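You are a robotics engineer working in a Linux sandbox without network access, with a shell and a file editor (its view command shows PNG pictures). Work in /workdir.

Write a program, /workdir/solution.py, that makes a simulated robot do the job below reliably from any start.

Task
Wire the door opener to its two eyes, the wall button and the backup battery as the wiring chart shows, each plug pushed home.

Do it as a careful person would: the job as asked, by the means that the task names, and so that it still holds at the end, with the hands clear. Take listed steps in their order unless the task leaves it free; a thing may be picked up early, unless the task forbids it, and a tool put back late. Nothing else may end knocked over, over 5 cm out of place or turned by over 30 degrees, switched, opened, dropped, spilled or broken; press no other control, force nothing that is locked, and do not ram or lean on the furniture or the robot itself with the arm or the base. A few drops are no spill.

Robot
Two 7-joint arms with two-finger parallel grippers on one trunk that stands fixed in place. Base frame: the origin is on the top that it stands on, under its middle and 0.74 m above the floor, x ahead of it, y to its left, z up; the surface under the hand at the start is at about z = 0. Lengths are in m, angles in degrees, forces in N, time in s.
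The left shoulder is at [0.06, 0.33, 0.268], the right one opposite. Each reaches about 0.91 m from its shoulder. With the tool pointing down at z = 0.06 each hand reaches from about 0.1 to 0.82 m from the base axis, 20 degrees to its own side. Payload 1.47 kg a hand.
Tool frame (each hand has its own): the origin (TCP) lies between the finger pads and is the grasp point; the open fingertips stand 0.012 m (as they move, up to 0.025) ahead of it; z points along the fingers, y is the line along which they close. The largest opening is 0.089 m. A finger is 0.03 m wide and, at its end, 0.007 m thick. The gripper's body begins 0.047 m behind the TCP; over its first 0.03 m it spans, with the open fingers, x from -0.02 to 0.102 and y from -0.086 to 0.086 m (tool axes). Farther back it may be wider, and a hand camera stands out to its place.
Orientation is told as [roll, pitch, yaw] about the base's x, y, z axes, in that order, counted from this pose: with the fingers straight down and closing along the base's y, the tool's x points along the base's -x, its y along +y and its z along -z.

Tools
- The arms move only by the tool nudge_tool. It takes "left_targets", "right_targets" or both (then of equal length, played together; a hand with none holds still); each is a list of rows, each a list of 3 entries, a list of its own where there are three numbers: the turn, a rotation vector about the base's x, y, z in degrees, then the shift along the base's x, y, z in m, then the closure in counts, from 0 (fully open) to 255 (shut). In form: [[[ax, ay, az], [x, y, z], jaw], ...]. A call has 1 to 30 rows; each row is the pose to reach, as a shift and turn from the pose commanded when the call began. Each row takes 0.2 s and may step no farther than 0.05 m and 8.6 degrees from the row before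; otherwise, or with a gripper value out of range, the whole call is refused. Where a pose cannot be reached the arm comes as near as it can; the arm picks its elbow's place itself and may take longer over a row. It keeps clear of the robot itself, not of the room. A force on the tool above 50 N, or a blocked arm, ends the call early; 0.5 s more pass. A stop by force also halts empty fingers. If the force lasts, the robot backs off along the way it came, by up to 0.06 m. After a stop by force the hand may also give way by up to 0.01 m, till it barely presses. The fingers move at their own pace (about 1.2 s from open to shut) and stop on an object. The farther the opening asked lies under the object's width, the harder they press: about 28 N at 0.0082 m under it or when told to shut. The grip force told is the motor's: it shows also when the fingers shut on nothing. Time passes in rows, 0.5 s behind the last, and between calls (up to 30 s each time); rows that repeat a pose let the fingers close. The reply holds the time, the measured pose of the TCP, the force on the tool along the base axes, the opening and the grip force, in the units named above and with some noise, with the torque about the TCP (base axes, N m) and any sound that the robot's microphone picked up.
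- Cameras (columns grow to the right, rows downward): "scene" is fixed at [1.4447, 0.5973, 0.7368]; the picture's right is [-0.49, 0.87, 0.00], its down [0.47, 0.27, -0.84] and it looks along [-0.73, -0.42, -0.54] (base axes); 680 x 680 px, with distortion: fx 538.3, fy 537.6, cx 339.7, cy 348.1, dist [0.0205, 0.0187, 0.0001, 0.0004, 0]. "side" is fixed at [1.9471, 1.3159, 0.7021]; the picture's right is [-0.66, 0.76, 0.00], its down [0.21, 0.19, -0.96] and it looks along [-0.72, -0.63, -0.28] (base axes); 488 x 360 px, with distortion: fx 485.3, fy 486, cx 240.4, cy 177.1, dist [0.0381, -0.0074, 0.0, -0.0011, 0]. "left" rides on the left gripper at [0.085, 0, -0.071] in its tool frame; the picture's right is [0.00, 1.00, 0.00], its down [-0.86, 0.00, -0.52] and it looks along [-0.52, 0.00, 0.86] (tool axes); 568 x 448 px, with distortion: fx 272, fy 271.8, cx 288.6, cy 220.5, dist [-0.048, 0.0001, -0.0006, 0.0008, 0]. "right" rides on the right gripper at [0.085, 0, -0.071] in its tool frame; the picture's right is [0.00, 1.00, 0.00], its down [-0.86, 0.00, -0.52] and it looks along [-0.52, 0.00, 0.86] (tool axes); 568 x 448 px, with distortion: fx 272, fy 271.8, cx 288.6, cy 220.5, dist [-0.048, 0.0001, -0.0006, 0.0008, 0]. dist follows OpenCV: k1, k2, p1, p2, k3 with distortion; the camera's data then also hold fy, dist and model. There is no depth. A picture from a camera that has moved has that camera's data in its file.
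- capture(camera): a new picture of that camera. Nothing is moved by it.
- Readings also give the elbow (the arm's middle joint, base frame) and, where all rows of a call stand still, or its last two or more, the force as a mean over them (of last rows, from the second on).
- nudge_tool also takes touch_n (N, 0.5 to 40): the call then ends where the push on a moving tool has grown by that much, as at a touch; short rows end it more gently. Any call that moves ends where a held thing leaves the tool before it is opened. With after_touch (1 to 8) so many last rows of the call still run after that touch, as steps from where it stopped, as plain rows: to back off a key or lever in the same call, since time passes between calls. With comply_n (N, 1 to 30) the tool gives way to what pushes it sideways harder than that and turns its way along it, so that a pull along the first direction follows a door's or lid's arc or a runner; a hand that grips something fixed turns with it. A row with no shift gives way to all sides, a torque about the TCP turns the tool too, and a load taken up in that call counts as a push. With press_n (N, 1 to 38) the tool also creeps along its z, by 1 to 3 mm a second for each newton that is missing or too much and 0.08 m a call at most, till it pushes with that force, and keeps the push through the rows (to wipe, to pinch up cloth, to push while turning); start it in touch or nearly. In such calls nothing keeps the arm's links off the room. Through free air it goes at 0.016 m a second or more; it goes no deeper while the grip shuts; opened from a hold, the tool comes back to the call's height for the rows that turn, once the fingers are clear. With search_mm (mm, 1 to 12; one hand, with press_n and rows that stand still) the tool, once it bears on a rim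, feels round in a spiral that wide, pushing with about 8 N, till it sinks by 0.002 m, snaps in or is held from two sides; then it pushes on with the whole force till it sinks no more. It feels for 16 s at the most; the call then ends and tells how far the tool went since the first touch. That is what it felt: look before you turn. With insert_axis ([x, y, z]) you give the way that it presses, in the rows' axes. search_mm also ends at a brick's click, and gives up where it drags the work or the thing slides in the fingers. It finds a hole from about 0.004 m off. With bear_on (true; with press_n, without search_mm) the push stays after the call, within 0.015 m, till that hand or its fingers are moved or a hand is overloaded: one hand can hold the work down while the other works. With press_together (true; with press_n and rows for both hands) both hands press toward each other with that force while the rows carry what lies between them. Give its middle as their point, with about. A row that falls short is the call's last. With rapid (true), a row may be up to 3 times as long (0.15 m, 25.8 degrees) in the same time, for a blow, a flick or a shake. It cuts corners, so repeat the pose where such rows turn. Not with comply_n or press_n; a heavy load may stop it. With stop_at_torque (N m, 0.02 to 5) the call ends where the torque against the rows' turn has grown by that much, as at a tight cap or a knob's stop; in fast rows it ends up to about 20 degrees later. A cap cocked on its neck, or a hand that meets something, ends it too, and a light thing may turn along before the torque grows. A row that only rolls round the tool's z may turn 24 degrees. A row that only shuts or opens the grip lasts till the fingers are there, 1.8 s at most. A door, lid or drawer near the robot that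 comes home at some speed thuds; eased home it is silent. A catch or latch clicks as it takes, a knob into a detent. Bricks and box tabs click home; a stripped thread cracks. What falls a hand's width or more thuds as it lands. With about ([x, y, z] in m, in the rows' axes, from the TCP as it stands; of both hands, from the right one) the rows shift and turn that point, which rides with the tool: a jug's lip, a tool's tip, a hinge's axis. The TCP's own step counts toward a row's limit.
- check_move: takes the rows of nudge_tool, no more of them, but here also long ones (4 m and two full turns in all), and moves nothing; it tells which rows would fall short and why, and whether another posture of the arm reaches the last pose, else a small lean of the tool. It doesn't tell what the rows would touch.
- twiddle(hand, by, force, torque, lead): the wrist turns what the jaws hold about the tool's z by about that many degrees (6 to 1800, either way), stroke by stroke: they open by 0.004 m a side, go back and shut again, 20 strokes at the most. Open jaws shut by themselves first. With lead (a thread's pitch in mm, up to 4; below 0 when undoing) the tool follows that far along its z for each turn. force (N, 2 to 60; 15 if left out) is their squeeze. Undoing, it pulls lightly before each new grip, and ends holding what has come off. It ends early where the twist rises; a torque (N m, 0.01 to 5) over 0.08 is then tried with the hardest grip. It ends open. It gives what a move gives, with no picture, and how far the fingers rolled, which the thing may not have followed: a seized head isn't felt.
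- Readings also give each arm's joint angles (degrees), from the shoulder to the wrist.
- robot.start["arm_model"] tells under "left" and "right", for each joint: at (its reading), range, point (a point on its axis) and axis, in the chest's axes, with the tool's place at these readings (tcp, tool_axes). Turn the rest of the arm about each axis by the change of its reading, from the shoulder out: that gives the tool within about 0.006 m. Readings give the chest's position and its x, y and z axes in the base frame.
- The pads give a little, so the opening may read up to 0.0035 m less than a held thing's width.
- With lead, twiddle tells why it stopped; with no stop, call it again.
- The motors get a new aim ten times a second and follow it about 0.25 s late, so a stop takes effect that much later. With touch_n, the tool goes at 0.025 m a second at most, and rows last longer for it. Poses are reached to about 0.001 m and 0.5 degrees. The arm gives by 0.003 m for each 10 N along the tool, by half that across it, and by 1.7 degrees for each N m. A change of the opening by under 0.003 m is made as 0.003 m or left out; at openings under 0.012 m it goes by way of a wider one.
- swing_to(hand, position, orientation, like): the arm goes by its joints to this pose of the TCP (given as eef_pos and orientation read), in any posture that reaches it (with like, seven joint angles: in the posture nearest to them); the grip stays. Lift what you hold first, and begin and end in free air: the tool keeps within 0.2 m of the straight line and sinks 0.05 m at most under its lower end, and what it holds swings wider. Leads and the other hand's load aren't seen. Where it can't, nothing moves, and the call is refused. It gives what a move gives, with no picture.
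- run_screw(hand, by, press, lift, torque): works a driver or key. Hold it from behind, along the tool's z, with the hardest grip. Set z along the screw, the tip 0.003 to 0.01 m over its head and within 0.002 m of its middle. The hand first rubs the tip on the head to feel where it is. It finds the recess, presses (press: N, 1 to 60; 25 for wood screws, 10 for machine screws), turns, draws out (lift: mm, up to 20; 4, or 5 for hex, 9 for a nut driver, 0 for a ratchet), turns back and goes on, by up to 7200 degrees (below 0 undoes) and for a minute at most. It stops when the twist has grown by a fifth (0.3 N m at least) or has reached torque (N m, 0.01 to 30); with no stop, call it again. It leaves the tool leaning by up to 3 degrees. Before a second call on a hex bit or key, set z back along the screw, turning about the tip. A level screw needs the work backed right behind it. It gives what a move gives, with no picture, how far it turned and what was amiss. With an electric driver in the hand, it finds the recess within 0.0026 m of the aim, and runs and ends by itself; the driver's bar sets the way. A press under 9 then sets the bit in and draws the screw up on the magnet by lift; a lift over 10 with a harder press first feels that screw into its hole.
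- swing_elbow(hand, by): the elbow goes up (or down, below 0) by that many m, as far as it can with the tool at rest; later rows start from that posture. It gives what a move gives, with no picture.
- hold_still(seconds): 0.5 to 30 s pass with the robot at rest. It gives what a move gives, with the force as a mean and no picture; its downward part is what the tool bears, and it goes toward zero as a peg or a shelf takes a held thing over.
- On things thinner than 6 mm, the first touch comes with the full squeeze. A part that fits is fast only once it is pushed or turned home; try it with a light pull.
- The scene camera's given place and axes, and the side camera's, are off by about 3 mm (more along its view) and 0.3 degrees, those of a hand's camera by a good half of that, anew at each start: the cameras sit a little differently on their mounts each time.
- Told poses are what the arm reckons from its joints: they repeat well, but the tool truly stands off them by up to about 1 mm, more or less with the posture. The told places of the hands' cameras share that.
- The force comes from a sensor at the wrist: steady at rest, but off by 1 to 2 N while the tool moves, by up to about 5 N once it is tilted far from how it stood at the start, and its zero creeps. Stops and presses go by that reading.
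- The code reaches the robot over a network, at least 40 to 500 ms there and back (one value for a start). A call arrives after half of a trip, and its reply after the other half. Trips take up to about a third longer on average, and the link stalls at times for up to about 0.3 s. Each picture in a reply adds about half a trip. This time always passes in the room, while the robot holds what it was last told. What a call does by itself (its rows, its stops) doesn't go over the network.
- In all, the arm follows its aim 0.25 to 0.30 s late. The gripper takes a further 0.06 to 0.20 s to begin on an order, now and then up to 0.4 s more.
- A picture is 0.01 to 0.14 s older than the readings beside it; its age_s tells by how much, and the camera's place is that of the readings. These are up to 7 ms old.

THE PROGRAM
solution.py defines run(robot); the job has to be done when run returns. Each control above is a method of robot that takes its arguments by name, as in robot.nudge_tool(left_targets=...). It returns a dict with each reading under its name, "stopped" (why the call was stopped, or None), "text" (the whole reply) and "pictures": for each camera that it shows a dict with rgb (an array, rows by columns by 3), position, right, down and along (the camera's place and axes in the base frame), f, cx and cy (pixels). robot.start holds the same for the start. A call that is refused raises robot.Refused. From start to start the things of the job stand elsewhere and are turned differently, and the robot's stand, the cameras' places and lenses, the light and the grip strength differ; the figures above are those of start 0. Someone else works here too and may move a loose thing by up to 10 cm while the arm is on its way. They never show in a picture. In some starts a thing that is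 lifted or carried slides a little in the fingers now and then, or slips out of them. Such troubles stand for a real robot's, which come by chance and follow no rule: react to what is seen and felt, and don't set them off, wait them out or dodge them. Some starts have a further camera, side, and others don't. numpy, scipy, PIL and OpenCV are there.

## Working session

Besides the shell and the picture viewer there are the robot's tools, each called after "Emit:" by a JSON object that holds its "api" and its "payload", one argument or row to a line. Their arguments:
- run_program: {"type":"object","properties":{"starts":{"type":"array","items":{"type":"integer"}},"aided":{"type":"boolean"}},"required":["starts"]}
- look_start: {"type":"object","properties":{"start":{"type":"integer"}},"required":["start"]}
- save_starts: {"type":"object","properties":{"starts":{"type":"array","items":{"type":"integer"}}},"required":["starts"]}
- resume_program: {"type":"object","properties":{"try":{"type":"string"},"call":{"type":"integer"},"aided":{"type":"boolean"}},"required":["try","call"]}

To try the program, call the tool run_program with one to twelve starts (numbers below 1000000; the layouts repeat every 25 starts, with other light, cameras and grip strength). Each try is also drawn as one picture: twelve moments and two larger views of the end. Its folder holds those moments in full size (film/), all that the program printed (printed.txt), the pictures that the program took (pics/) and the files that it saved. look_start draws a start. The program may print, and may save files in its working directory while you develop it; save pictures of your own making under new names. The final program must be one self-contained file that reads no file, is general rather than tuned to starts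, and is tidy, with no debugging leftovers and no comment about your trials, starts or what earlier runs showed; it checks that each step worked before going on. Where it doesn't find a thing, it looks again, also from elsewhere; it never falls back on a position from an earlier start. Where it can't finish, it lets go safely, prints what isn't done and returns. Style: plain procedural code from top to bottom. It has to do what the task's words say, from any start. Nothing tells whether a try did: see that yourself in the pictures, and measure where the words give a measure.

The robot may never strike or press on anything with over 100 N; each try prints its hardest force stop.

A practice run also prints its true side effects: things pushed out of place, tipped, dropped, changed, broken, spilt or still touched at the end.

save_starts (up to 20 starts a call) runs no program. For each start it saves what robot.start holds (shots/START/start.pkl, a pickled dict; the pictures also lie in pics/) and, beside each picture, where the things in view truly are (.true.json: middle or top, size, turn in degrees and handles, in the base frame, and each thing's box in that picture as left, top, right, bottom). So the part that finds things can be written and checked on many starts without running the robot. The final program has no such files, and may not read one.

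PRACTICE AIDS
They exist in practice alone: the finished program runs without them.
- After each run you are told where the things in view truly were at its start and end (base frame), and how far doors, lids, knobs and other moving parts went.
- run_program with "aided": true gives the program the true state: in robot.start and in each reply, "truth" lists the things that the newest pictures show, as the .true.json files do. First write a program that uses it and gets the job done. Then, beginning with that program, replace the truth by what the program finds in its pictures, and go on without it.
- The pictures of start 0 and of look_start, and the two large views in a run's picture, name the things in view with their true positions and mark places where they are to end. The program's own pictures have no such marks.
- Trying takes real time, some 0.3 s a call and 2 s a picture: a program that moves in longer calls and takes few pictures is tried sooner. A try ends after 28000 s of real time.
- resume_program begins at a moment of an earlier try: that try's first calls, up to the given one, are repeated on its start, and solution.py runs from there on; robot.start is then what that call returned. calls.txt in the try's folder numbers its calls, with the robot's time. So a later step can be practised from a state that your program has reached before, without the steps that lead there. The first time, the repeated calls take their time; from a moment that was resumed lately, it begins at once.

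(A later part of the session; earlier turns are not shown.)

```bash
cd /workdir && grep -v "nudge_tool\|# view" runs/008_start13/log.txt | cut -c1-200 | head -230; grep "force on the tool" runs/008_start13/log.txt | grep -v "changed by" | cut -c1-500
```

```text
   # board [0.408, -0.088, 0.0] -44.0 0.6569
10.1 swing_to {'hand': 'left'} | [0.1, -54.8, 361.7] [134.0, -0.0, 0.1] F [0.0, 0.1, 0.0] w 0.0888 J [57, -22, -18, 115, -7, 86, -140]
13.5 swing_to {'hand': 'right'} | [0.2, 120.6, 243.7] [0.1, 10.2, -0.0] F [0.1, 0.1, -0.1] w 0.0888 J [38, 22, 0, 83, -2, 84, -8]
   # mount [-3.2498, -2.2693, 3.0188] board [409.992, -88.8115, 0.0] -45.0313 [0.8442999720573425, 0.9616000056266785, 0.8924999833106995, 0.8962000012397766, 0.9301999807357788, 0.9282000064849854, 0
   # plugs red [0.024, 0.0493, 0.0075, 0.5624, 0.0, -0.0] [0.1549, 0.0497, 0.0075, 0.7044, 0.0, -0.0]
   # blocker orange [0.0821, 0.1144, 0.0075, -31.2587, 0.0, 0.0]
   # study orange [0.0838, 0.1147, 0.0075, -31.6639, 0.0, -0.0] [0.0839, 0.115, 0.0082, -31.8153, -1.4507, -0.0895] True
   # grasp 269 (np.float64(0.0), np.True_, [0.0, 19.0, 0.0, 0.0, 0.025], 0, 0)
   # again [-0.1923, -0.4061] -0.1956 1.0
   # touch 0.7513
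   # spot [0.12, 0.09, 0.0075, 0.0, 0.0, 0.0] [0.0318]
   # touch -0.3994
   # plugs red [0.0245, 0.0494, 0.0075, 0.6317, 0.0, -0.0] [0.1554, 0.0498, 0.0075, 1.8463, 0.0, 0.0]
   # blocker orange [0.1937, 0.0459, 0.0075, -31.0287, 0.0, 0.0001]
   # study orange [0.1943, 0.0463, 0.0075, -31.7664, 0.0001, 0.0] [0.1946, 0.0469, 0.009, -32.1117, -2.3886, 2.1374] True
   # grasp 1725 (np.float64(0.0), np.True_, [0.0, 19.0, 0.0, 0.0, 0.025], 0, 0)
   # again [0.0841, -0.3188] -0.07 1.0
   # touch 0.7513
   # spot [0.264, 0.05, 0.0075, 0.0, 0.0, 0.0] [0.0367]
   # touch -0.2001
   # plugs red [0.0244, 0.0495, 0.0075, 0.566, 0.0, -0.0] [0.1551, 0.0499, 0.0075, 1.5475, 0.0, -0.0]
   # study red [0.1555, 0.05, 0.0075, 1.431, 0.0, 0.0001] [0.1555, 0.0502, 0.008, 1.3385, -1.0514, 1.0178] True
   # grasp 1717 (np.float64(0.0), np.True_, [0.0, 19.0, 0.0, 0.0, 0.025], 0, 0)
   # again [0.2328, 0.116] 0.1057 1.0
   # touch 0.9513
   # held 1.3647 -0.2877 0.45288035 0.0148 ('true-told', [0.3, -1.5, 0.4], 137.0, 90)
   # held 2.2017 0.3653 0.0 0.0148 ('true-told', [0.7, -1.9, -0.2], 135.0, 90)
   # socket [0.75, 0.0] 0.9317451
   # aim [0.4204, 13.4233, -0.3005]
   # pushed 8 [0.0699, 7.837, 0.3995] False
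   # searched [0.2864, -0.0118, 4.3995] False
   # pushed 16 [0.2153, 0.6246, 4.1995] False
   # pushed 25 [-0.6329, 0.0584, 6.0995] False
   # pushed 33 [-0.4194, -2.4163, 6.4995] False
   # pushed 40 [-0.983, -6.235, 9.0995] False
   # stands backup battery [0.1879, 0.0011, 0.05, 0.0004, -0.0, -21.0755] 1.0
   # plugs red [0.0221, 0.0487, 0.0075, -11.1407, 0.0001, 0.0001]
   # study red [0.0239, 0.049, 0.0075, -10.7051, 0.0001, 0.0001] [0.0239, 0.0493, 0.008, -10.784, -0.0596, 1.2724] True
   # grasp 276 (np.float64(0.0), np.True_, [0.0, 19.0, 0.0, 0.0, 0.025], 0, 0)
   # again [-0.1814, -0.1735] -0.1309 1.0
   # touch 0.6513
   # held 0.865 1.0278 0.46589515 0.0152 ('true-told', [-0.0, -2.0, 0.3], 124.0, 90)
   # held 1.9125 0.1085 0.0 0.0152 ('true-told', [-0.1, -1.5, -0.5], 135.0, 90)
   # socket [0.5, 0.25] 0.9053969
   # aim [-0.5547, 13.2145, 0.0004]
   # pushed 8 [-0.0567, 7.6287, 0.9004] False
   # searched [0.5835, 0.6287, 5.1004] False
   # pushed 16 [0.3713, 0.8407, 5.2004] False
   # pushed 25 [-0.1935, -0.8567, 8.2004] False
   # pushed 33 [-0.0508, -3.1194, 8.8004] False
   # pushed 40 [-0.7561, -6.3724, 16.2004] False
   # stands opener BATTERY [0.0809, 0.0039, 0.05, 0.0003, -0.0, -17.5315] 1.0
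   # pushed 16 [0.0162, 1.9902, 2.0513] False
   # pushed 25 [-0.2659, 0.7172, 3.6513] False
   # pushed 33 [-0.2625, -5.5053, 10.8513] False
   # pushed 40 [-0.4031, -7.061, 12.1513] False
   # stands opener BATTERY [0.0823, 0.0075, 0.05, -0.0, 0.0, 32.9111] 0.11904762
   # plugs red [0.0883, 0.0097, 0.0075, 8.703, 0.0, 0.0]
   # study red [0.0895, 0.0103, 0.0075, 11.0122, 0.0001, 0.0001] [0.0893, 0.0107, 0.009, 10.7463, -1.569, 0.5206] True
   # grasp 149 (np.float64(0.0), np.True_, [0.0, 19.0, 0.0, 0.0, 0.025], 0, 0)
   # again [0.6204, -0.3706] 0.764 1.0
   # touch 0.7513
   # held 1.4402 -0.0676 0.03486902 0.0152 ('true-told', [0.2, -2.2, 0.3], 146.0, 90)
   # held 2.0017 0.5343 0.0 0.0148 ('true-told', [1.0, -1.8, -0.2], 135.0, 90)
   # socket [0.25, 0.25] 0.9189442
   # aim [0.2943, 12.5597, 0.1005]
   # pushed 8 [0.297, 7.61, 1.1005] False
   # searched [-0.4771, 0.7506, 5.3005] False
   # pushed 16 [-0.4771, 0.7506, 5.5005] False
   # pushed 25 [-0.7592, -0.6638, 8.7005] False
   # pushed 33 [-0.6876, -2.1486, 9.7005] False
   # pushed 40 [-0.8977, -5.8964, 17.3005] False
   # stands opener BATTERY [0.0805, 0.0041, 0.05, 0.0001, -0.0, 11.7051] 1.0
   # pushed 16 [0.1574, 2.4145, 2.1513] False
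   # pushed 25 [0.158, 1.2832, 3.2513] False
   # pushed 33 [-0.1203, -6.9194, 11.2513] False
   # pushed 40 [-0.7568, -6.8491, 12.2513] False
   # stands opener BATTERY [0.0814, 0.0079, 0.05, 0.0, -0.0, 35.0681] 0.0952381
   # plugs red [0.0865, 0.0091, 0.0075, 8.3439, 0.0, 0.0]
   # study red [0.0877, 0.0097, 0.0075, 10.51, 0.0001, 0.0001] [0.0875, 0.01, 0.0089, 10.1839, -1.682, 1.608] True
   # grasp 131 (np.float64(0.0), np.True_, [0.0, 19.0, 0.0, 0.0, 0.025], 0, 0)
   # again [0.9027, -0.2214] 1.2093 1.0
   # touch 0.7513
   # held 1.8508 0.1986 0.020293644 0.0148 ('true-told', [0.7, -1.6, 0.0], 146.0, 90)
   # held 1.9192 0.1962 0.0 0.0152 ('true-told', [0.2, -1.4, -0.1], 135.0, 90)
   # socket [0.5, 0.0] 0.905207
   # aim [-0.4139, 13.9381, 0.5006]
   # pushed 8 [-0.4104, 7.4328, 1.2006] False
   # searched [-0.3357, 0.1496, 6.4006] False
   # pushed 16 [-0.4772, 0.4324, 6.3006] False
   # pushed 25 [-0.5471, -1.0526, 9.6006] False
   # pushed 33 [-0.4755, -2.8203, 10.0006] False
   # pushed 40 [-0.756, -7.0631, 17.7006] False
   # stands opener BATTERY [0.0792, 0.0089, 0.05, 0.0003, 0.0, 9.1182] 1.0
   # pushed 16 [-0.4087, 3.2627, 4.3513] False
   # pushed 25 [-1.0395, -6.9906, 10.4513] False
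   # pushed 33 [-1.0395, -7.1321, 10.7513] False
   # pushed 40 [-0.8983, -6.5663, 12.7513] False
   # stands opener BATTERY [0.0802, -0.0001, 0.05, 0.0001, -0.0, 16.638] 0.99732316
   # plugs yellow [-0.1477, 0.0756, 0.0075, 8.5362, 0.0, 0.0] [-0.0183, 0.0965, 0.0075, 10.0671, -0.0, 0.0]
   # study yellow [-0.1467, 0.0752, 0.0075, 9.6729, 0.0001, 0.0] [-0.1469, 0.076, 0.0091, 9.4195, -2.4031, 0.1548] True
   # grasp 163 (np.float64(0.0), np.True_, [0.0, 19.0, 0.0, 0.0, 0.025], 0, 0)
   # again [-0.0309, -0.179] -0.5763 1.0
   # touch 0.8513
   # held 1.4967 -1.0206 0.3039098 0.0152 ('true-told', [0.8, -1.5, 0.2], 145.0, 90)
   # held 1.0426 -0.1335 0.0 0.0152 ('true-told', [0.7, -1.8, -0.3], 135.0, 90)
   # socket [0.25, 0.0] 0.8961239
   # aim [-0.0446, 16.0514, -0.0995]
   # pushed 8 [0.4567, 4.3844, 0.1005] False
   # pushed 16 [0.2453, 3.0408, 0.3005] False
   # pushed 25 [0.5289, 1.6267, 1.0005] False
   # pushed 33 [0.8127, -0.0702, 2.0005] False
   # pushed 40 [1.028, -5.9391, 4.2005] False
   # stands wall button [-0.1873, 0.0001, 0.05, 0.0001, -0.0, -8.5653] 1.0
   # plugs yellow [-0.0156, 0.0965, 0.0075, 25.0991, 0.0, -0.0]
   # study yellow [-0.0157, 0.0951, 0.0075, 25.3725, 0.0001, -0.0] [-0.0162, 0.0963, 0.0097, 25.2128, -2.419, -1.353] True
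   # grasp 176 (np.float64(0.0), np.True_, [0.0, 19.0, 0.0, 0.0, 0.025], 0, 0)
   # again [0.1573, -0.4868] -0.7887 1.0
   # touch 0.9513
   # held 2.2578 -0.0007 0.027381094 0.0148 ('true-told', [1.5, -2.0, 0.3], 160.0, 90)
   # held 2.1219 0.6965 0.0 0.0148 ('true-told', [1.0, -2.2, -0.0], 135.0, 90)
   # socket [0.0, 0.25] 0.901516
   # aim [-0.0597, 16.5369, -0.0984]
   # pushed 8 [0.0883, 4.5162, -0.0984] False
   # pushed 16 [0.3008, 3.7385, 0.8016] False
   # pushed 25 [0.3013, 2.89, 1.8016] False
   # pushed 33 [0.2313, 1.5464, 2.0016] False
   # pushed 40 [0.8715, -5.4536, 5.2016] False
   # stands opener BUTTON [-0.0805, 0.0022, 0.05, 0.0001, -0.0001, -14.7191] 1.0
   # pushed 16 [-0.1229, 1.1237, 0.3513] False
   # pushed 25 [0.3021, -0.2903, 1.2513] False
   # pushed 33 [0.2324, -2.0581, 2.1513] False
   # pushed 40 [0.3054, -6.3714, 3.2513] True
   # stands opener BUTTON [-0.0807, 0.0003, 0.05, 0.0001, -0.0001, -15.6437] 1.0
   # plugs green [-0.3794, -0.0046, 0.0075, 31.058, 0.0001, 0.0] [-0.2686, 0.0657, 0.0075, 31.9095, 0.0, 0.0]
   # study green [-0.2681, 0.0654, 0.0075, 32.5276, 0.0001, 0.0001] [-0.2683, 0.0654, 0.0074, 32.4375, 1.1642, 1.7509] True
   # grasp 111 (np.float64(0.0), np.True_, [0.0, 19.0, 0.0, 0.0, 0.025], 0, 0)
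   # again [0.3594, 0.1772] 0.2345 1.0
   # touch 0.5513
   # held 1.0541 0.6262 0.107089505 0.0148 ('true-told', [1.5, -1.9, 0.1], 167.0, 90)
   # held 1.9974 0.6899 0.0002329164 0.0152 ('true-told', [1.0, -2.2, 0.0], 135.0, 90)
   # socket [0.0, 0.0] 0.9151184
   # aim [0.2457, 16.5639, 0.501]
   # pushed 8 [0.3896, 12.0385, 0.401] False
   # searched [0.1827, 2.3511, 2.201] False
   # pushed 16 [0.1827, 2.3511, 2.201] False
   # pushed 25 [0.2535, 2.2804, 2.301] False
   # pushed 33 [0.3247, 1.3612, 2.601] False
   # pushed 40 [0.2575, -5.0735, 5.201] False
   # stands opener RECEIVER [-0.0266, 0.003, 0.05, 0.0003, -0.0, -15.8269] 1.0
   # pushed 16 [-0.0301, 2.7796, 0.6513] False
   # pushed 25 [0.2531, 2.0727, 1.2513] False
   # pushed 33 [0.1871, -6.6248, 4.4513] False
   # pushed 40 [-0.0246, -7.4027, 5.5513] False
   # stands opener RECEIVER [-0.0268, 0.0023, 0.05, 0.0003, -0.0001, -16.5057] 1.0
   # plugs green [-0.2067, 0.0544, 0.0075, -15.8965, 0.0001, 0.0]
   # study green [-0.2056, 0.0539, 0.0075, -15.6092, 0.0, -0.0001] [-0.2055, 0.054, 0.0076, -15.4296, 0.4887, -2.2825] True
   # grasp 735 (np.float64(13.9), False, [-12.0, 0.0, 0.0, 0.0, 0.031], 27, 104)
   # again [0.5155, -0.1442] 0.1212 0.8491248
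   # touch 42.1
   # plugs green [-0.2074, 0.0528, 0.0075, -16.8388, 0.0, -0.0]
   # study green [-0.2063, 0.0527, 0.0075, -17.3184, -0.0, -0.0001] [-0.2063, 0.0527, 0.0075, -17.105, -0.0765, -3.0422] True
   # grasp 956 (np.float64(21.0), np.False_, [12.0, 19.0, 0.0, 0.0, 0.031], 0, 394)
   # again [-0.2151, -0.7112] -0.1742 1.0
   # touch 0.6513
   # spot [-0.248, 0.05, 0.0075, 0.0, 0.0, 0.0] [0.0398]
   # touch 0.1082
   # plugs green [-0.257, 0.0536, 0.0075, -31.1469, 0.0002, 0.0001]
   # study green [-0.255, 0.0531, 0.0075, -30.5244, 0.0001, 0.0] [-0.2547, 0.0536, 0.0085, -30.5305, -0.0835, -0.086] True
   # grasp 144 (np.float64(0.5), np.True_, [0.0, 19.0, 0.0, 0.0, 0.025], 0, 10)
   # again [-0.4479, -0.4913] -0.6109 1.0
   # touch 0.9513
   # held 1.3211 2.2483 0.31257653 0.0148 ('true-told', [-0.2, -2.0, 0.3], 104.0, 90)
   # held 3.1581 1.3187 0.0 0.0152 ('true-told', [0.8, -2.6, 0.4], 135.0, 90)
   # socket [1.0, 0.25] 0.8667954
   # aim [-0.2425, 17.1211, -0.5999]
   # pushed 8 [1.0349, 8.778, -0.3999] False
   # pushed 16 [1.1787, 4.394, 0.0001] False
   # pushed 25 [1.7452, 2.9801, 1.6001] False
   # pushed 33 [1.7461, 1.283, 2.1001] False
   # pushed 40 [2.1041, -6.8485, 5.5001] False
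   # stands receiver eye [-0.2794, 0.0018, 0.05, -0.0, -0.0, -17.7678] 1.0
   # plugs orange [0.1167, 0.0886, 0.0075, -8.7284, 0.0001, 0.0] [0.2644, 0.0501, 0.0075, 0.3039, 0.0, 0.0001]
   # study orange [0.1171, 0.0888, 0.0075, -9.1929, 0.0001, -0.0] [0.1173, 0.0896, 0.0089, -9.2108, -1.1622, -0.3139] True
   # grasp 360 (np.float64(0.0), np.True_, [0.0, 19.0, 0.0, 0.0, 0.025], 0, 0)
   # again [-0.0915, -0.2702] -0.0762 1.0
   # touch 0.9513
   # held 1.273 3.9582 0.0 0.0148 ('true-told', [0.2, -2.4, 0.4], 126.0, 90)
   # spot [0.12, 0.066, 0.0075, 0.0, 0.0, 0.0] [0.0353]
   # touch -0.1996
   # plugs orange [0.1188, 0.0659, 0.0075, -1.7924, 0.0001, 0.0] [0.2642, 0.0503, 0.0075, -0.7283, 0.0, 0.0]
   # study orange [0.1195, 0.0661, 0.0075, -1.9241, 0.0001, -0.0] [0.1195, 0.0669, 0.0086, -1.9759, -0.2401, -0.4825] True
   # grasp 335 (np.float64(0.0), np.True_, [0.0, 19.0, 0.0, 0.0, 0.025], 0, 0)
   # again [-0.0275, -0.2296] -0.2762 1.0
   # touch 0.9513
   # held 0.7068 1.1145 0.0 0.0152 ('true-told', [0.3, -1.8, 0.2], 133.0, 90)
   # held 1.6126 -0.0864 0.0 0.0152 ('true-told', [-0.1, -1.9, -0.7], 135.0, 90)
   # socket [0.25, 0.0] 0.90039986
   # aim [0.1269, 17.1468, 0.306]
   # pushed 8 [0.486, 7.0354, -0.494] False
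   # pushed 16 [0.5586, 3.5706, 0.506] False
   # pushed 25 [0.5592, 2.4393, 1.306] False
   # pushed 33 [0.5639, -6.1874, 3.406] True
   # stands opener SENDER [0.0272, -0.0009, 0.05, 0.0, 0.0, -1.4401] 0.99591696
   # plugs orange [0.269, 0.0505, 0.0075, 34.523, 0.0001, -0.0]
   # study orange [0.2681, 0.0495, 0.0075, 34.2622, 0.0002, -0.0001] [0.2677, 0.0504, 0.0088, 34.3802, -0.4051, -1.1165] True
   # grasp 149 (np.float64(0.0), np.True_, [0.0, 19.0, 0.0, 0.0, 0.025], 0, 0)
   # again [0.5475, -0.327] -0.1575 1.0
   # touch 0.6513
   # held 1.1333 -0.1891 0.0026626235 0.0148 ('true-told', [1.6, -1.9, -0.1], 169.0, 90)
   # held 1.6504 -0.0314 0.0 0.0148 ('true-told', [0.2, -1.9, -0.8], 135.0, 90)
   # socket [-0.5, 0.0] 0.940506
   # aim [-0.3749, 16.9272, 0.2999]
   # pushed 8 [-0.5108, 6.8862, -0.8001] False
   # pushed 16 [-0.6508, 4.1992, 0.3999] False
   # pushed 25 [-1.4278, 2.8552, 1.3999] False
   # pushed 33 [-1.639, 1.0873, 2.2999] False
   # pushed 40 [-1.4939, -5.7008, 5.2999] False
   # stands sender eye [0.2795, 0.003, 0.05, 0.0002, -0.0001, 12.9325] 0.99511945
   # pushed 16 [-0.2969, 2.2408, 0.1513] False
   # pushed 25 [-0.7209, 1.6749, 0.5513] False
   # pushed 33 [-0.7887, -3.6285, 2.1513] False
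   # pushed 40 [-1.2818, -7.0936, 3.8513] False
   # stands sender eye [0.28, 0.0021, 0.05, 0.0001, -0.0, 12.8645] 0.9971223
   # stands wall button [-0.1874, -0.0002, 0.05, -0.0, -0.0, 6.1612] 1.0
   # stands receiver eye [-0.281, 0.0017, 0.05, 0.0, -0.0, -16.2327] 1.0
   # stands opener BATTERY [0.0817, 0.0018, 0.05, -0.0001, 0.0, 7.4025] 1.0
   # stands opener BUTTON [-0.083, -0.0001, 0.05, 0.0001, 0.0, 52.8086] 1.0
   # stands opener RECEIVER [-0.0281, 0.0021, 0.05, 0.0001, -0.0, -15.0823] 1.0
   # pushed 16 [0.0407, 2.5676, 0.3513] False
368.2 nudge_tool {'right_targets': 17, 'touch_n': 40} | [-80.1, 19.7, 78.0] [0.1, 15.4, -0.3] F [-0.2, -1.6, 2.9] w 0.0148 J [32, 18, 14, 119, -4, 59, 4] stops so far: 1, the hardest at 71 N stopped in row 10 (right hand): the force on the tool passed its limit at 71 N (the readings are from after the stop); the commanded pose is now the measured one
427.2 nudge_tool {'right_targets': 17, 'touch_n': 40} | [-26.7, 20.8, 77.8] [0.1, 14.8, 0.3] F [-0.1, -2.0, 1.4] w 0.0148 J [25, 18, 15, 119, -7, 58, -1] stops so far: 2, the hardest at 71 N stopped in row 10 (right hand): the force on the tool passed its limit at 69 N (the readings are from after the stop); the commanded pose is now the measured one
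```

View /workdir/runs/008_start13/film.png

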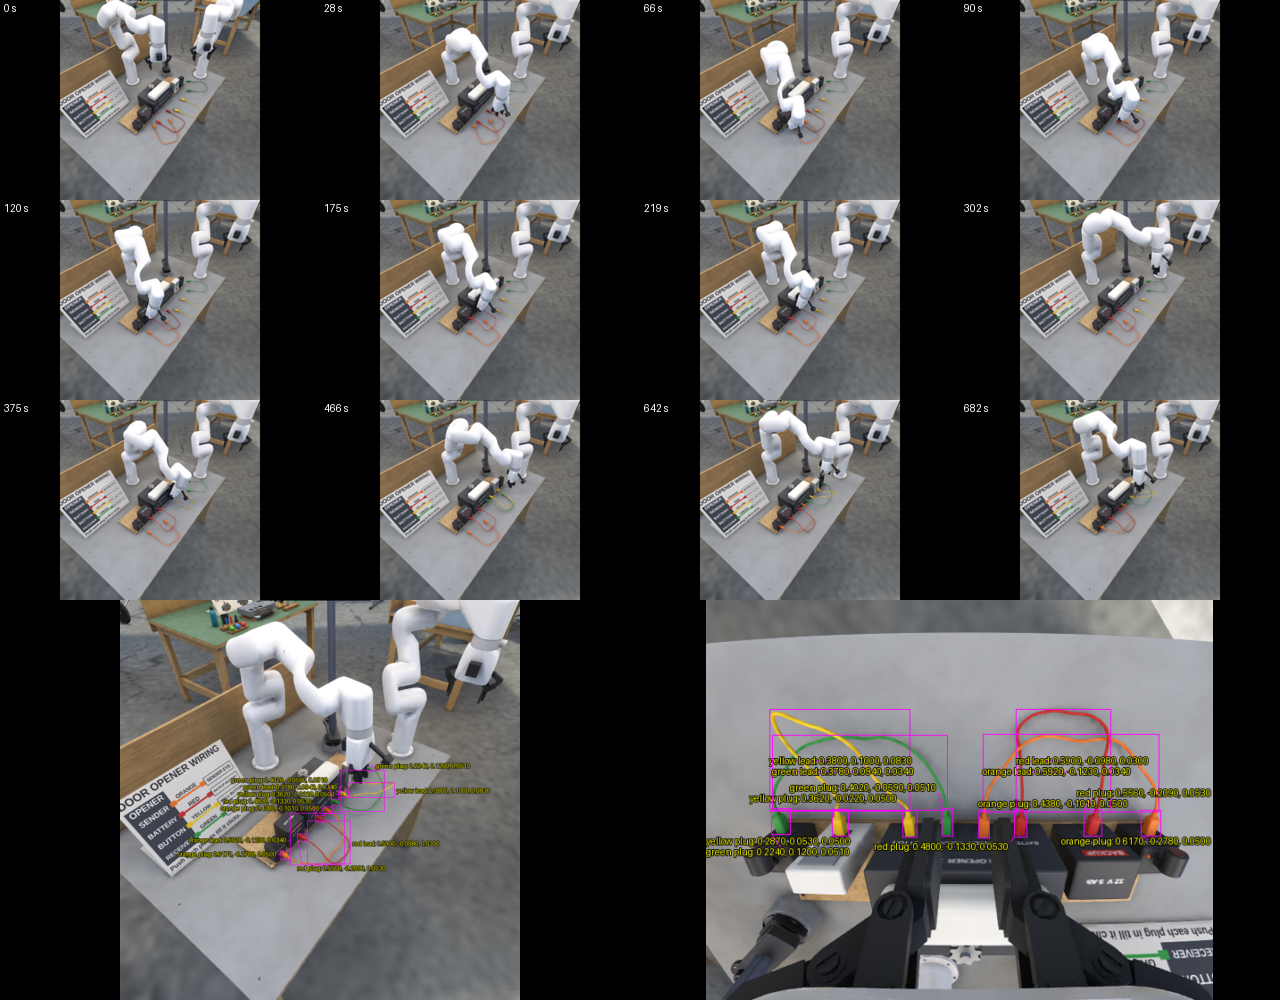

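```bash
cd /workdir && grep -n "" runs/008_start13/log.txt | sed -n '/socket \[0.75/,/plugs red \[0.0221/p' | cut -c1-330; grep -n "" runs/008_start13/log.txt | sed -n '/socket \[0.25, 0.0\] 0.896/,/plugs yellow \[-0.0156/p' | cut -c1-330; ls runs/008_start13 runs/008_start13/pics | head -20; head -c 1500 runs/008_start13/calls.txt; for s in 0 2; do grep "pushed\|searched\|stands\|held" runs/008_start$s/log.txt | cut -c1-140; done
```

```text
97:   # socket [0.75, 0.0] 0.9317451
98:100.4 nudge_tool {'right_targets': 1} | [187.4, 51.0, 72.4] [-0.1, 18.9, -0.0] F [0.1, 0.3, -0.6] w 0.0148 J [22, 36, -4, 90, -6, 70, -23]
99:101.2 nudge_tool {'right_targets': 1} | [187.7, 42.5, 73.4] [-0.1, 18.9, -0.0] F [0.1, 0.1, -0.2] w 0.0148 J [22, 35, -4, 93, -6, 69, -24]
100:102.0 nudge_tool {'right_targets': 1} | [188.4, 38.5, 72.6] [-0.1, 18.9, -0.0] F [-0.1, -0.0, -0.4] w 0.0148 J [22, 34, -4, 94, -6, 69, -24]
101:   # aim [0.4204, 13.4233, -0.3005]
102:103.7 nudge_tool {'right_targets': 10, 'touch_n': 8} | [188.1, 32.9, 73.3] [0.1, 18.8, 0.1] F [-0.5, 0.4, 0.9] w 0.0148 J [22, 33, -4, 96, -7, 68, -24] stopped in row 5 (right hand): the force on the tool changed by as much as was asked; the commanded pose now lies on the row's line, as far along as the tool got
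103:   # pushed 8 [0.0699, 7.837, 0.3995] False
104:111.1 nudge_tool {'right_targets': 3, 'press_n': 20, 'search_mm': 5} | [188.3, 25.1, 77.3] [0.7, 9.6, 0.1] F [0.1, 1.1, -0.1] w 0.0148 J [19, 26, -3, 108, -4, 55, -27] the right tool went since the first touch: [-0.0047, -0.0054, 0.0038] stopped in row 3 (right hand): it sank and bears again, or is held from two sides; the c
105:   # searched [0.2864, -0.0118, 4.3995] False
106:112.6 nudge_tool {'right_targets': 8, 'touch_n': 16} | [188.2, 25.7, 77.1] [0.8, 11.3, 0.2] F [-0.4, 0.2, 0.4] w 0.0148 J [19, 27, -3, 106, -5, 57, -26] stopped in row 4 (right hand): the force on the tool changed by as much as was asked; the commanded pose now lies on the row's line, as far along as the tool got
107:   # pushed 16 [0.2153, 0.6246, 4.1995] False
108:114.6 nudge_tool {'right_targets': 11, 'touch_n': 25} | [187.4, 25.1, 79.0] [1.3, 12.8, 0.6] F [0.4, 0.3, -0.2] w 0.0152 J [20, 27, -4, 105, -6, 59, -26] stopped in row 7 (right hand): the force on the tool changed by as much as was asked; the commanded pose now lies on the row's line, as far along as the tool got
109:   # pushed 25 [-0.6329, 0.0584, 6.0995] False
110:116.8 nudge_tool {'right_targets': 14, 'touch_n': 33} | [187.6, 22.7, 79.4] [1.2, 12.9, 0.7] F [-0.4, -3.8, 2.4] w 0.0148 J [20, 27, -4, 105, -6, 59, -26] stopped in row 8 (right hand): the force on the tool changed by as much as was asked; the commanded pose now lies on the row's line, as far along as the tool got
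111:   # pushed 33 [-0.4194, -2.4163, 6.4995] False
112:119.8 nudge_tool {'right_targets': 16, 'touch_n': 40} | [187.0, 18.9, 82.0] [0.9, 13.0, 1.3] F [0.5, 0.1, -0.9] w 0.0152 J [20, 26, -4, 106, -7, 59, -25] stopped in row 12 (right hand): the force on the tool changed by as much as was asked; the commanded pose now lies on the row's line, as far along as the tool got
113:   # pushed 40 [-0.983, -6.235, 9.0995] False
114:120.8 nudge_tool {'right_targets': 1} | [186.9, 19.0, 82.0] [0.9, 13.0, 1.3] F [-0.1, -0.1, -0.6] w 0.0252 J [20, 26, -4, 106, -7, 59, -25]
115:121.6 nudge_tool {'right_targets': 1} | [185.5, 25.9, 116.3] [0.9, 13.0, 1.3] F [0.0, -0.1, -0.6] w 0.0252 J [20, 24, -3, 103, -7, 64, -25]
116:   # view 23 right
117:   # stands backup battery [0.1879, 0.0011, 0.05, 0.0004, -0.0, -21.0755] 1.0
118:123.9 nudge_tool {'right_targets': 7} | [40.4, 123.5, 284.5] [0.1, -7.8, -0.1] F [0.3, 0.0, -0.3] w 0.0252 J [28, 9, 5, 99, 1, 65, -13]
119:   # view 24 right
120:126.7 nudge_tool {'right_targets': 6} | [219.6, 124.1, 284.6] [-0.0, -8.2, -0.3] F [0.1, -0.1, -0.3] w 0.0252 J [15, 23, -1, 80, 5, 71, -32]
121:   # view 25 right
122:   # plugs red [0.0221, 0.0487, 0.0075, -11.1407, 0.0001, 0.0001]
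330:   # socket [0.25, 0.0] 0.8961239
331:318.5 nudge_tool {'right_targets': 1} | [-187.4, 52.9, 73.3] [-0.0, 19.0, -0.1] F [-0.5, -0.1, -0.3] w 0.0152 J [41, 29, 18, 104, -5, 67, 16]
332:319.3 nudge_tool {'right_targets': 1} | [-188.0, 46.7, 72.8] [-0.0, 19.0, -0.1] F [-0.1, 0.1, -0.4] w 0.0152 J [41, 28, 18, 106, -5, 66, 16]
333:320.1 nudge_tool {'right_targets': 1} | [-188.0, 41.0, 72.6] [-0.0, 19.0, -0.1] F [-0.3, -0.0, -0.4] w 0.0152 J [40, 27, 18, 107, -4, 66, 16]
334:   # aim [-0.0446, 16.0514, -0.0995]
335:322.2 nudge_tool {'right_targets': 11, 'touch_n': 8} | [-187.5, 29.3, 72.8] [-0.0, 18.6, 0.1] F [0.8, -1.1, -0.5] w 0.0152 J [40, 25, 19, 110, -4, 64, 16] stopped in row 8 (right hand): the force on the tool changed by as much as was asked; the commanded pose now lies on the row's line, as far along as the tool got
336:   # pushed 8 [0.4567, 4.3844, 0.1005] False
337:323.9 nudge_tool {'right_targets': 10, 'touch_n': 16} | [-187.8, 28.0, 73.0] [-0.2, 17.9, -0.2] F [0.5, -0.9, -1.4] w 0.0152 J [40, 24, 19, 112, -4, 63, 16] stopped in row 5 (right hand): the force on the tool changed by as much as was asked; the commanded pose now lies on the row's line, as far along as the tool got
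338:   # pushed 16 [0.2453, 3.0408, 0.3005] False
339:325.9 nudge_tool {'right_targets': 12, 'touch_n': 25} | [-187.5, 26.6, 73.7] [-0.3, 17.3, -0.1] F [-0.1, -1.2, 0.7] w 0.0148 J [40, 24, 19, 113, -4, 62, 16] stopped in row 7 (right hand): the force on the tool changed by as much as was asked; the commanded pose now lies on the row's line, as far along as the tool got
340:   # pushed 25 [0.5289, 1.6267, 1.0005] False
341:328.1 nudge_tool {'right_targets': 15, 'touch_n': 33} | [-187.2, 24.9, 74.7] [-0.7, 15.3, -0.5] F [-0.2, -1.5, -0.2] w 0.0148 J [39, 22, 19, 115, -3, 59, 16] stopped in row 8 (right hand): the force on the tool changed by as much as was asked; the commanded pose now lies on the row's line, as far along as the tool got
342:   # pushed 33 [0.8127, -0.0702, 2.0005] False
343:331.0 nudge_tool {'right_targets': 16, 'touch_n': 40} | [-187.0, 19.0, 76.9] [-0.5, 14.2, -0.8] F [-0.8, 0.8, -1.5] w 0.0152 J [39, 20, 20, 118, -3, 57, 15] stopped in row 12 (right hand): the force on the tool changed by as much as was asked; the commanded pose now lies on the row's line, as far along as the tool got
344:   # pushed 40 [1.028, -5.9391, 4.2005] False
345:332.3 nudge_tool {'right_targets': 1} | [-187.0, 19.0, 76.9] [-0.5, 14.1, -0.8] F [-0.6, -0.0, -0.4] w 0.0248 J [39, 20, 20, 118, -3, 57, 15]
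346:333.1 nudge_tool {'right_targets': 1} | [-185.8, 26.7, 110.9] [-0.5, 14.1, -0.8] F [-0.3, -0.3, -0.5] w 0.0248 J [38, 17, 20, 115, -2, 63, 15]
347:   # view 62 right
348:   # stands wall button [-0.1873, 0.0001, 0.05, 0.0001, -0.0, -8.5653] 1.0
349:335.5 nudge_tool {'right_targets': 8} | [-40.2, 124.0, 285.2] [-0.0, -7.9, -0.4] F [-0.5, -0.1, -0.2] w 0.0248 J [28, 6, 14, 102, -1, 64, -3]
350:   # view 63 right
351:337.5 nudge_tool {'right_targets': 6} | [-220.3, 124.4, 284.0] [-0.2, -8.1, 0.3] F [0.2, -0.1, -0.3] w 0.0248 J [40, 11, 22, 97, -7, 65, 20]
352:   # view 64 right
353:   # plugs yellow [-0.0156, 0.0965, 0.0075, 25.0991, 0.0, -0.0]
runs/008_start13:
calls.txt
film
film.png
log.txt
pics
printed.txt
solution.py
views

runs/008_start13/pics:
000_left.json
000_left.png
000_right.json
000_right.png
000_scene.json
000_scene.png
000_side.json
000_side.png
006_right.json
1 10.1 s swing_to
2 13.5 s swing_to
3 15.5 s nudge_tool
4 15.6 s capture
5 17.5 s nudge_tool
6 17.6 s capture
7 19.5 s nudge_tool
8 19.6 s capture
9 22.3 s nudge_tool
10 22.4 s capture
11 24.3 s nudge_tool
12 24.4 s capture
13 27.6 s nudge_tool
14 27.7 s capture
15 29.1 s nudge_tool
16 29.2 s capture
17 30.7 s nudge_tool
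18 30.8 s capture
19 32.3 s nudge_tool
20 32.4 s capture
21 34.2 s nudge_tool
22 36.5 s nudge_tool
23 37.3 s nudge_tool
24 38.8 s nudge_tool
25 41.3 s nudge_tool
26 42.9 s nudge_tool
27 45.1 s nudge_tool
28 45.9 s nudge_tool
29 47.1 s nudge_tool
30 48.7 s nudge_tool
31 51.1 s nudge_tool
32 51.2 s capture
33 53.1 s nudge_tool
34 53.2 s capture
35 56.0 s nudge_tool
36 56.1 s capture
37 57.5 s nudge_tool
38 57.6 s capture
39 59.9 s nudge_tool
40 60.0 s capture
41 61.5 s nudge_tool
42 61.6 s capture
43 63.6 s nudge_tool
44 65.9 s nudge_tool
45 66.7 s nudge_tool
46 67.9 s nudge_tool
47 70.5 s nudge_tool
48 72.1 s nudge_tool
49 74.5 s nudge_tool
50 75.4 s nudge_tool
51 76.4 s nudge_tool
52 78.0 s nudge_tool
53 81.6 s nudge_tool
54 81.7 s capture
55 83.6 s nudge_tool
56 83.7 s capture
57 86.7 s nudge_tool
58 86.8 s capture
59 88.1 s nudge_tool
60 88.2 s capture
61 89.7 s nudge_tool
62 89.8 s capture
63 91.2 s nudge_tool
64 91.3 s capture
65 93.1 s nudge_tool
66 95.4 s nudge_tool
67 96.2 s nudge_tool
68 97.4 s nudge_tool
69 97.5 s capture
70 99.4 s nudge_tool
71 99.5 s capture
72 100.4 s nudge_tool
73 101.2 s nudge_tool
74 102.0 s nudge_tool
75 103.7 s nudge_tool
76    # held 0.3524 -0.9814 0.07000876 0.0152 ('true-told', [0.3, -0.5, 0.2], -174.0, 90)
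   # held 1.6574 -0.0738 0.00039391668 0.0152 ('true-told', [-0.3, -0.4, 0.4], 180.0, 90)
   # pushed 8 [0.4084, 4.371, -0.4994] False
   # pushed 16 [0.2112, -0.1291, -0.2994] True
   # stands backup battery [0.188, -0.0007, 0.05, 0.0001, -0.0001, -15.5479] 1.0
   # held 0.522 -0.6116 0.00047967475 0.0149 ('true-told', [-0.4, -0.6, 0.1], 134.0, 89)
   # held 1.5602 0.2909 0.0 0.0152 ('true-told', [0.5, -0.2, 0.1], 180.0, 89)
   # pushed 8 [0.208, 4.4172, -0.3] False
   # pushed 16 [-0.0893, 0.017, -0.2] True
   # stands opener BATTERY [0.0812, -0.0005, 0.05, 0.0001, -0.0001, -14.8801] 1.0
   # held 1.3468 -1.0089 0.45631415 0.0149 ('true-told', [-0.4, -1.1, 0.4], 173.0, 90)
   # held 0.9629 -0.0297 0.0 0.0149 ('true-told', [0.3, -0.7, -0.5], 179.0, 90)
   # pushed 8 [0.4078, 3.9598, -0.3998] False
   # pushed 16 [0.3102, -0.0403, 0.0002] True
   # stands wall button [-0.1879, -0.0019, 0.05, 0.0001, -0.0, -10.1682] 1.0
   # held 1.6137 0.3271 0.32042116 0.0149 ('true-told', [0.4, 0.1, 0.5], -160.0, 90)
   # held 1.1708 -0.4306 0.0008341876 0.0149 ('true-told', [-0.3, -0.7, 0.4], 180.0, 90)
   # pushed 8 [0.5099, 2.0912, 0.0998] False
   # pushed 16 [0.2113, -0.209, -0.0002] True
   # stands opener BUTTON [-0.0806, -0.0004, 0.05, 0.0001, -0.0001, -17.4542] 1.0
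   # held 0.6137 -0.9607 0.048455194 0.0149 ('true-told', [0.6, -0.3, 0.5], -174.0, 90)
   # held 1.9013 0.3314 0.0 0.0149 ('true-told', [-0.3, -0.5, 0.3], 180.0, 90)
   # pushed 8 [-0.1916, 3.5736, -0.3993] False
   # pushed 16 [0.0107, -0.2263, -0.6993] True
   # stands opener RECEIVER [-0.0268, -0.0002, 0.05, 0.0001, -0.0001, -14.4157] 1.0
   # held -0.4304 -1.9672 0.0 0.0149 ('true-told', [0.1, 0.4, 0.5], 127.0, 90)
   # held 1.3784 -0.5049 0.0 0.0152 ('true-told', [0.5, -0.4, -0.5], 179.0, 90)
   # pushed 8 [0.9076, 4.3007, -0.3] False
   # pushed 16 [1.0096, 1.1008, -0.1] False
   # pushed 25 [1.2109, -1.0991, -0.5] True
   # stands receiver eye [-0.2803, 0.0007, 0.05, -0.0, -0.0, -0.3067] 1.0
   # held 0.9803 2.3286 0.00022437138 0.0152 ('true-told', [0.3, -0.8, 0.4], -156.0, 90)
   # held 1.5445 -0.5357 0.0 0.0152 ('true-told', [-0.1, -0.5, -0.1], 180.0, 90)
   # pushed 8 [0.4052, 8.4931, -0.3993] False
   # pushed 16 [0.5076, 4.5932, -0.2993] False
   # pushed 25 [0.3105, -0.207, -0.5993] True
   # stands opener SENDER [0.0268, -0.0006, 0.05, -0.0001, -0.0001, 14.218] 1.0
   # held 0.3842 0.5616 0.0 0.0155 ('true-told', [2.5, -0.2, 0.3], -114.0, 90)
   # held 1.4279 0.3064 0.0007948082 0.0155 ('true-told', [1.0, -2.3, -0.0], -174.0, 93)
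   # pushed 8 [0.0778, 14.8027, 0.0804] False
378.8 nudge_tool {'left_targets': 3, 'press_n': 20, 'search_mm': 5} | [272.0, 25.6, 74.0] [0.2, 20.2, 19.4] F [1.2, 1.1, -0.7] w 0.0152 J [6
   # searched [-0.6111, -3.3977, 0.5804] True
   # stands sender eye [0.2807, 0.0002, 0.05, 0.0002, -0.0001, -30.8509] 1.0
   # stands wall button [-0.188, -0.0013, 0.05, -0.0, -0.0, 8.3609] 1.0
   # stands receiver eye [-0.2808, -0.0019, 0.05, -0.0, -0.0, -19.101] 1.0
   # stands opener BATTERY [0.0812, -0.0007, 0.05, 0.0, -0.0, 11.2381] 1.0
   # stands opener BUTTON [-0.0817, -0.0013, 0.05, 0.0, -0.0, -25.2933] 1.0
   # stands opener RECEIVER [-0.0275, -0.0011, 0.05, 0.0001, -0.0, -17.4392] 1.0
   # stands opener SENDER [0.0273, -0.0008, 0.05, -0.0, -0.0, -29.8155] 0.98594326
   # stands backup battery [0.188, -0.0008, 0.05, 0.0001, -0.0, -16.5282] 1.0
   # stands sender eye [0.2801, -0.0002, 0.05, 0.0, -0.0, -0.6023] 0.9771631
   # held 1.2681 -1.1346 0.4617492 0.0148 ('true-told', [-0.3, -1.7, 0.4], -180.0, 90)
   # held 2.4805 -0.2261 0.0 0.0148 ('true-told', [-0.5, -1.7, 0.2], -180.0, 90)
   # pushed 8 [0.066, 3.781, -0.9974] False
   # pushed 16 [0.0423, -0.6189, -0.8974] True
   # stands backup battery [0.1884, -0.0016, 0.05, -0.0, -0.0, -2.5281] 0.99306524
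   # held 0.2639 -1.6179 0.4446509 0.0148 ('true-told', [0.3, -1.4, 0.4], 176.0, 90)
   # held 2.1046 -0.5203 0.0 0.0148 ('true-told', [0.2, -1.1, 0.2], -180.0, 90)
   # pushed 8 [0.2698, 5.5941, -0.4994] False
   # pushed 16 [-0.1669, -1.2037, -0.2994] True
   # stands opener BATTERY [0.0809, -0.0005, 0.05, -0.0, -0.0, -0.4859] 1.0
   # held 1.5235 -0.9159 0.22195813 0.0152 ('true-told', [0.1, -1.0, 0.2], -159.0, 90)
   # held 0.4285 -0.5619 0.0 0.0148 ('true-told', [-0.4, -0.9, 0.1], -180.0, 90)
   # pushed 8 [0.1629, 4.5142, -0.0003] False
   # pushed 16 [0.1375, -0.1857, -0.2003] True
   # stands wall button [-0.1878, -0.001, 0.05, 0.0001, -0.0001, -12.3042] 1.0
   # held 1.2186 -0.7236 0.0 0.0152 ('true-told', [1.1, -0.9, 0.2], -143.0, 90)
   # held 1.3488 -0.39 0.0 0.0152 ('true-told', [-0.3, -1.1, 0.3], -180.0, 90)
   # pushed 8 [0.2651, 4.5901, -0.1979] False
   # pushed 16 [0.2398, -0.1099, -0.2979] True
   # stands opener BUTTON [-0.0809, -0.0017, 0.05, 0.0, -0.0, -0.0298] 0.9993542
   # held 0.439 -1.3285 0.50758183 0.0148 ('true-told', [-0.0, -0.7, 0.5], 178.0, 90)
   # held 1.8883 -1.2224 0.0028000092 0.0148 ('true-told', [0.0, -2.3, -1.3], -180.0, 94)
   # pushed 8 [-0.2292, 5.9917, -0.897] False
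   # pushed 16 [-0.0346, 4.9906, -0.997] False
   # pushed 25 [0.2616, 4.289, -0.697] False
   # pushed 33 [0.2266, -2.2109, -0.597] True
   # stands opener RECEIVER [-0.0264, 0.0007, 0.05, 0.0001, -0.0001, -14.5656] 1.0
   # held 0.4226 -1.1229 0.26916683 0.0152 ('true-told', [-0.5, -1.1, 0.6], 148.0, 90)
   # held 2.7646 0.0938 0.0 0.0148 ('true-told', [0.2, -1.8, -0.3], -180.0, 92)
   # pushed 8 [0.1036, 13.5723, -0.5006] False
257.4 nudge_tool {'left_targets': 3, 'press_n': 20, 'search_mm': 5} | [-280.1, 24.5, 73.8] [-0.1, 14.3, 0.3] F [0.3, 1.8, -0.7] w 0.0148 J [
   # searched [0.9302, -0.0324, 1.1994] True
   # stands receiver eye [-0.2798, 0.0009, 0.05, 0.0002, -0.0001, -17.6103] 1.0
   # held 0.4962 -0.2214 0.0 0.0152 ('true-told', [0.5, -1.1, 0.5], -180.0, 90)
   # held 1.8249 -0.2015 0.0 0.0152 ('true-told', [-0.0, -1.0, -0.3], -180.0, 90)
   # pushed 8 [0.1625, 4.4113, -0.9993] False
   # pushed 16 [-0.0419, 3.6124, -1.0993] False
   # pushed 25 [0.2527, 2.6108, -0.7993] False
   # pushed 33 [0.2312, -1.3892, 0.0007] True
   # stands opener SENDER [0.0272, -0.0004, 0.05, -0.0, -0.0, -1.6007] 0.99463284
   # held 1.6636 0.1639 0.0 0.0152 ('true-told', [0.2, -0.4, 0.4], -156.0, 90)
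   # held 3.3891 -1.9759 0.0 0.0152 ('true-told', [-0.5, -0.5, 0.1], -180.0, 90)
   # pushed 8 [-0.3609, 6.5019, -0.5138] False
   # pushed 16 [-0.3835, 2.302, -0.9138] False
   # pushed 25 [-0.1889, 1.3009, -0.9138] False
   # pushed 33 [-0.2154, -3.599, -0.5138] True
   # stands sender eye [0.2806, -0.0026, 0.05, -0.0001, -0.0, 0.856] 0.98240215
   # stands wall button [-0.1878, -0.0013, 0.05, 0.0, -0.0, 12.8963] 1.0
   # stands receiver eye [-0.2808, -0.0007, 0.05, -0.0, -0.0, -20.1869] 1.0
   # stands opener BATTERY [0.0812, -0.0021, 0.05, 0.0, -0.0, 12.0078] 1.0
   # stands opener BUTTON [-0.0811, -0.001, 0.05, -0.0, -0.0, -27.1455] 1.0
   # stands opener RECEIVER [-0.027, -0.0014, 0.05, 0.0, -0.0, -18.6927] 1.0
   # stands opener SENDER [0.0276, -0.0013, 0.05, -0.0001, -0.0, 17.8339] 0.9861462
   # stands backup battery [0.1884, -0.002, 0.05, -0.0, 0.0, 1.12] 1.0
   # stands sender eye [0.2811, -0.003, 0.05, 0.0, -0.0, 24.9865] 0.9727119
```

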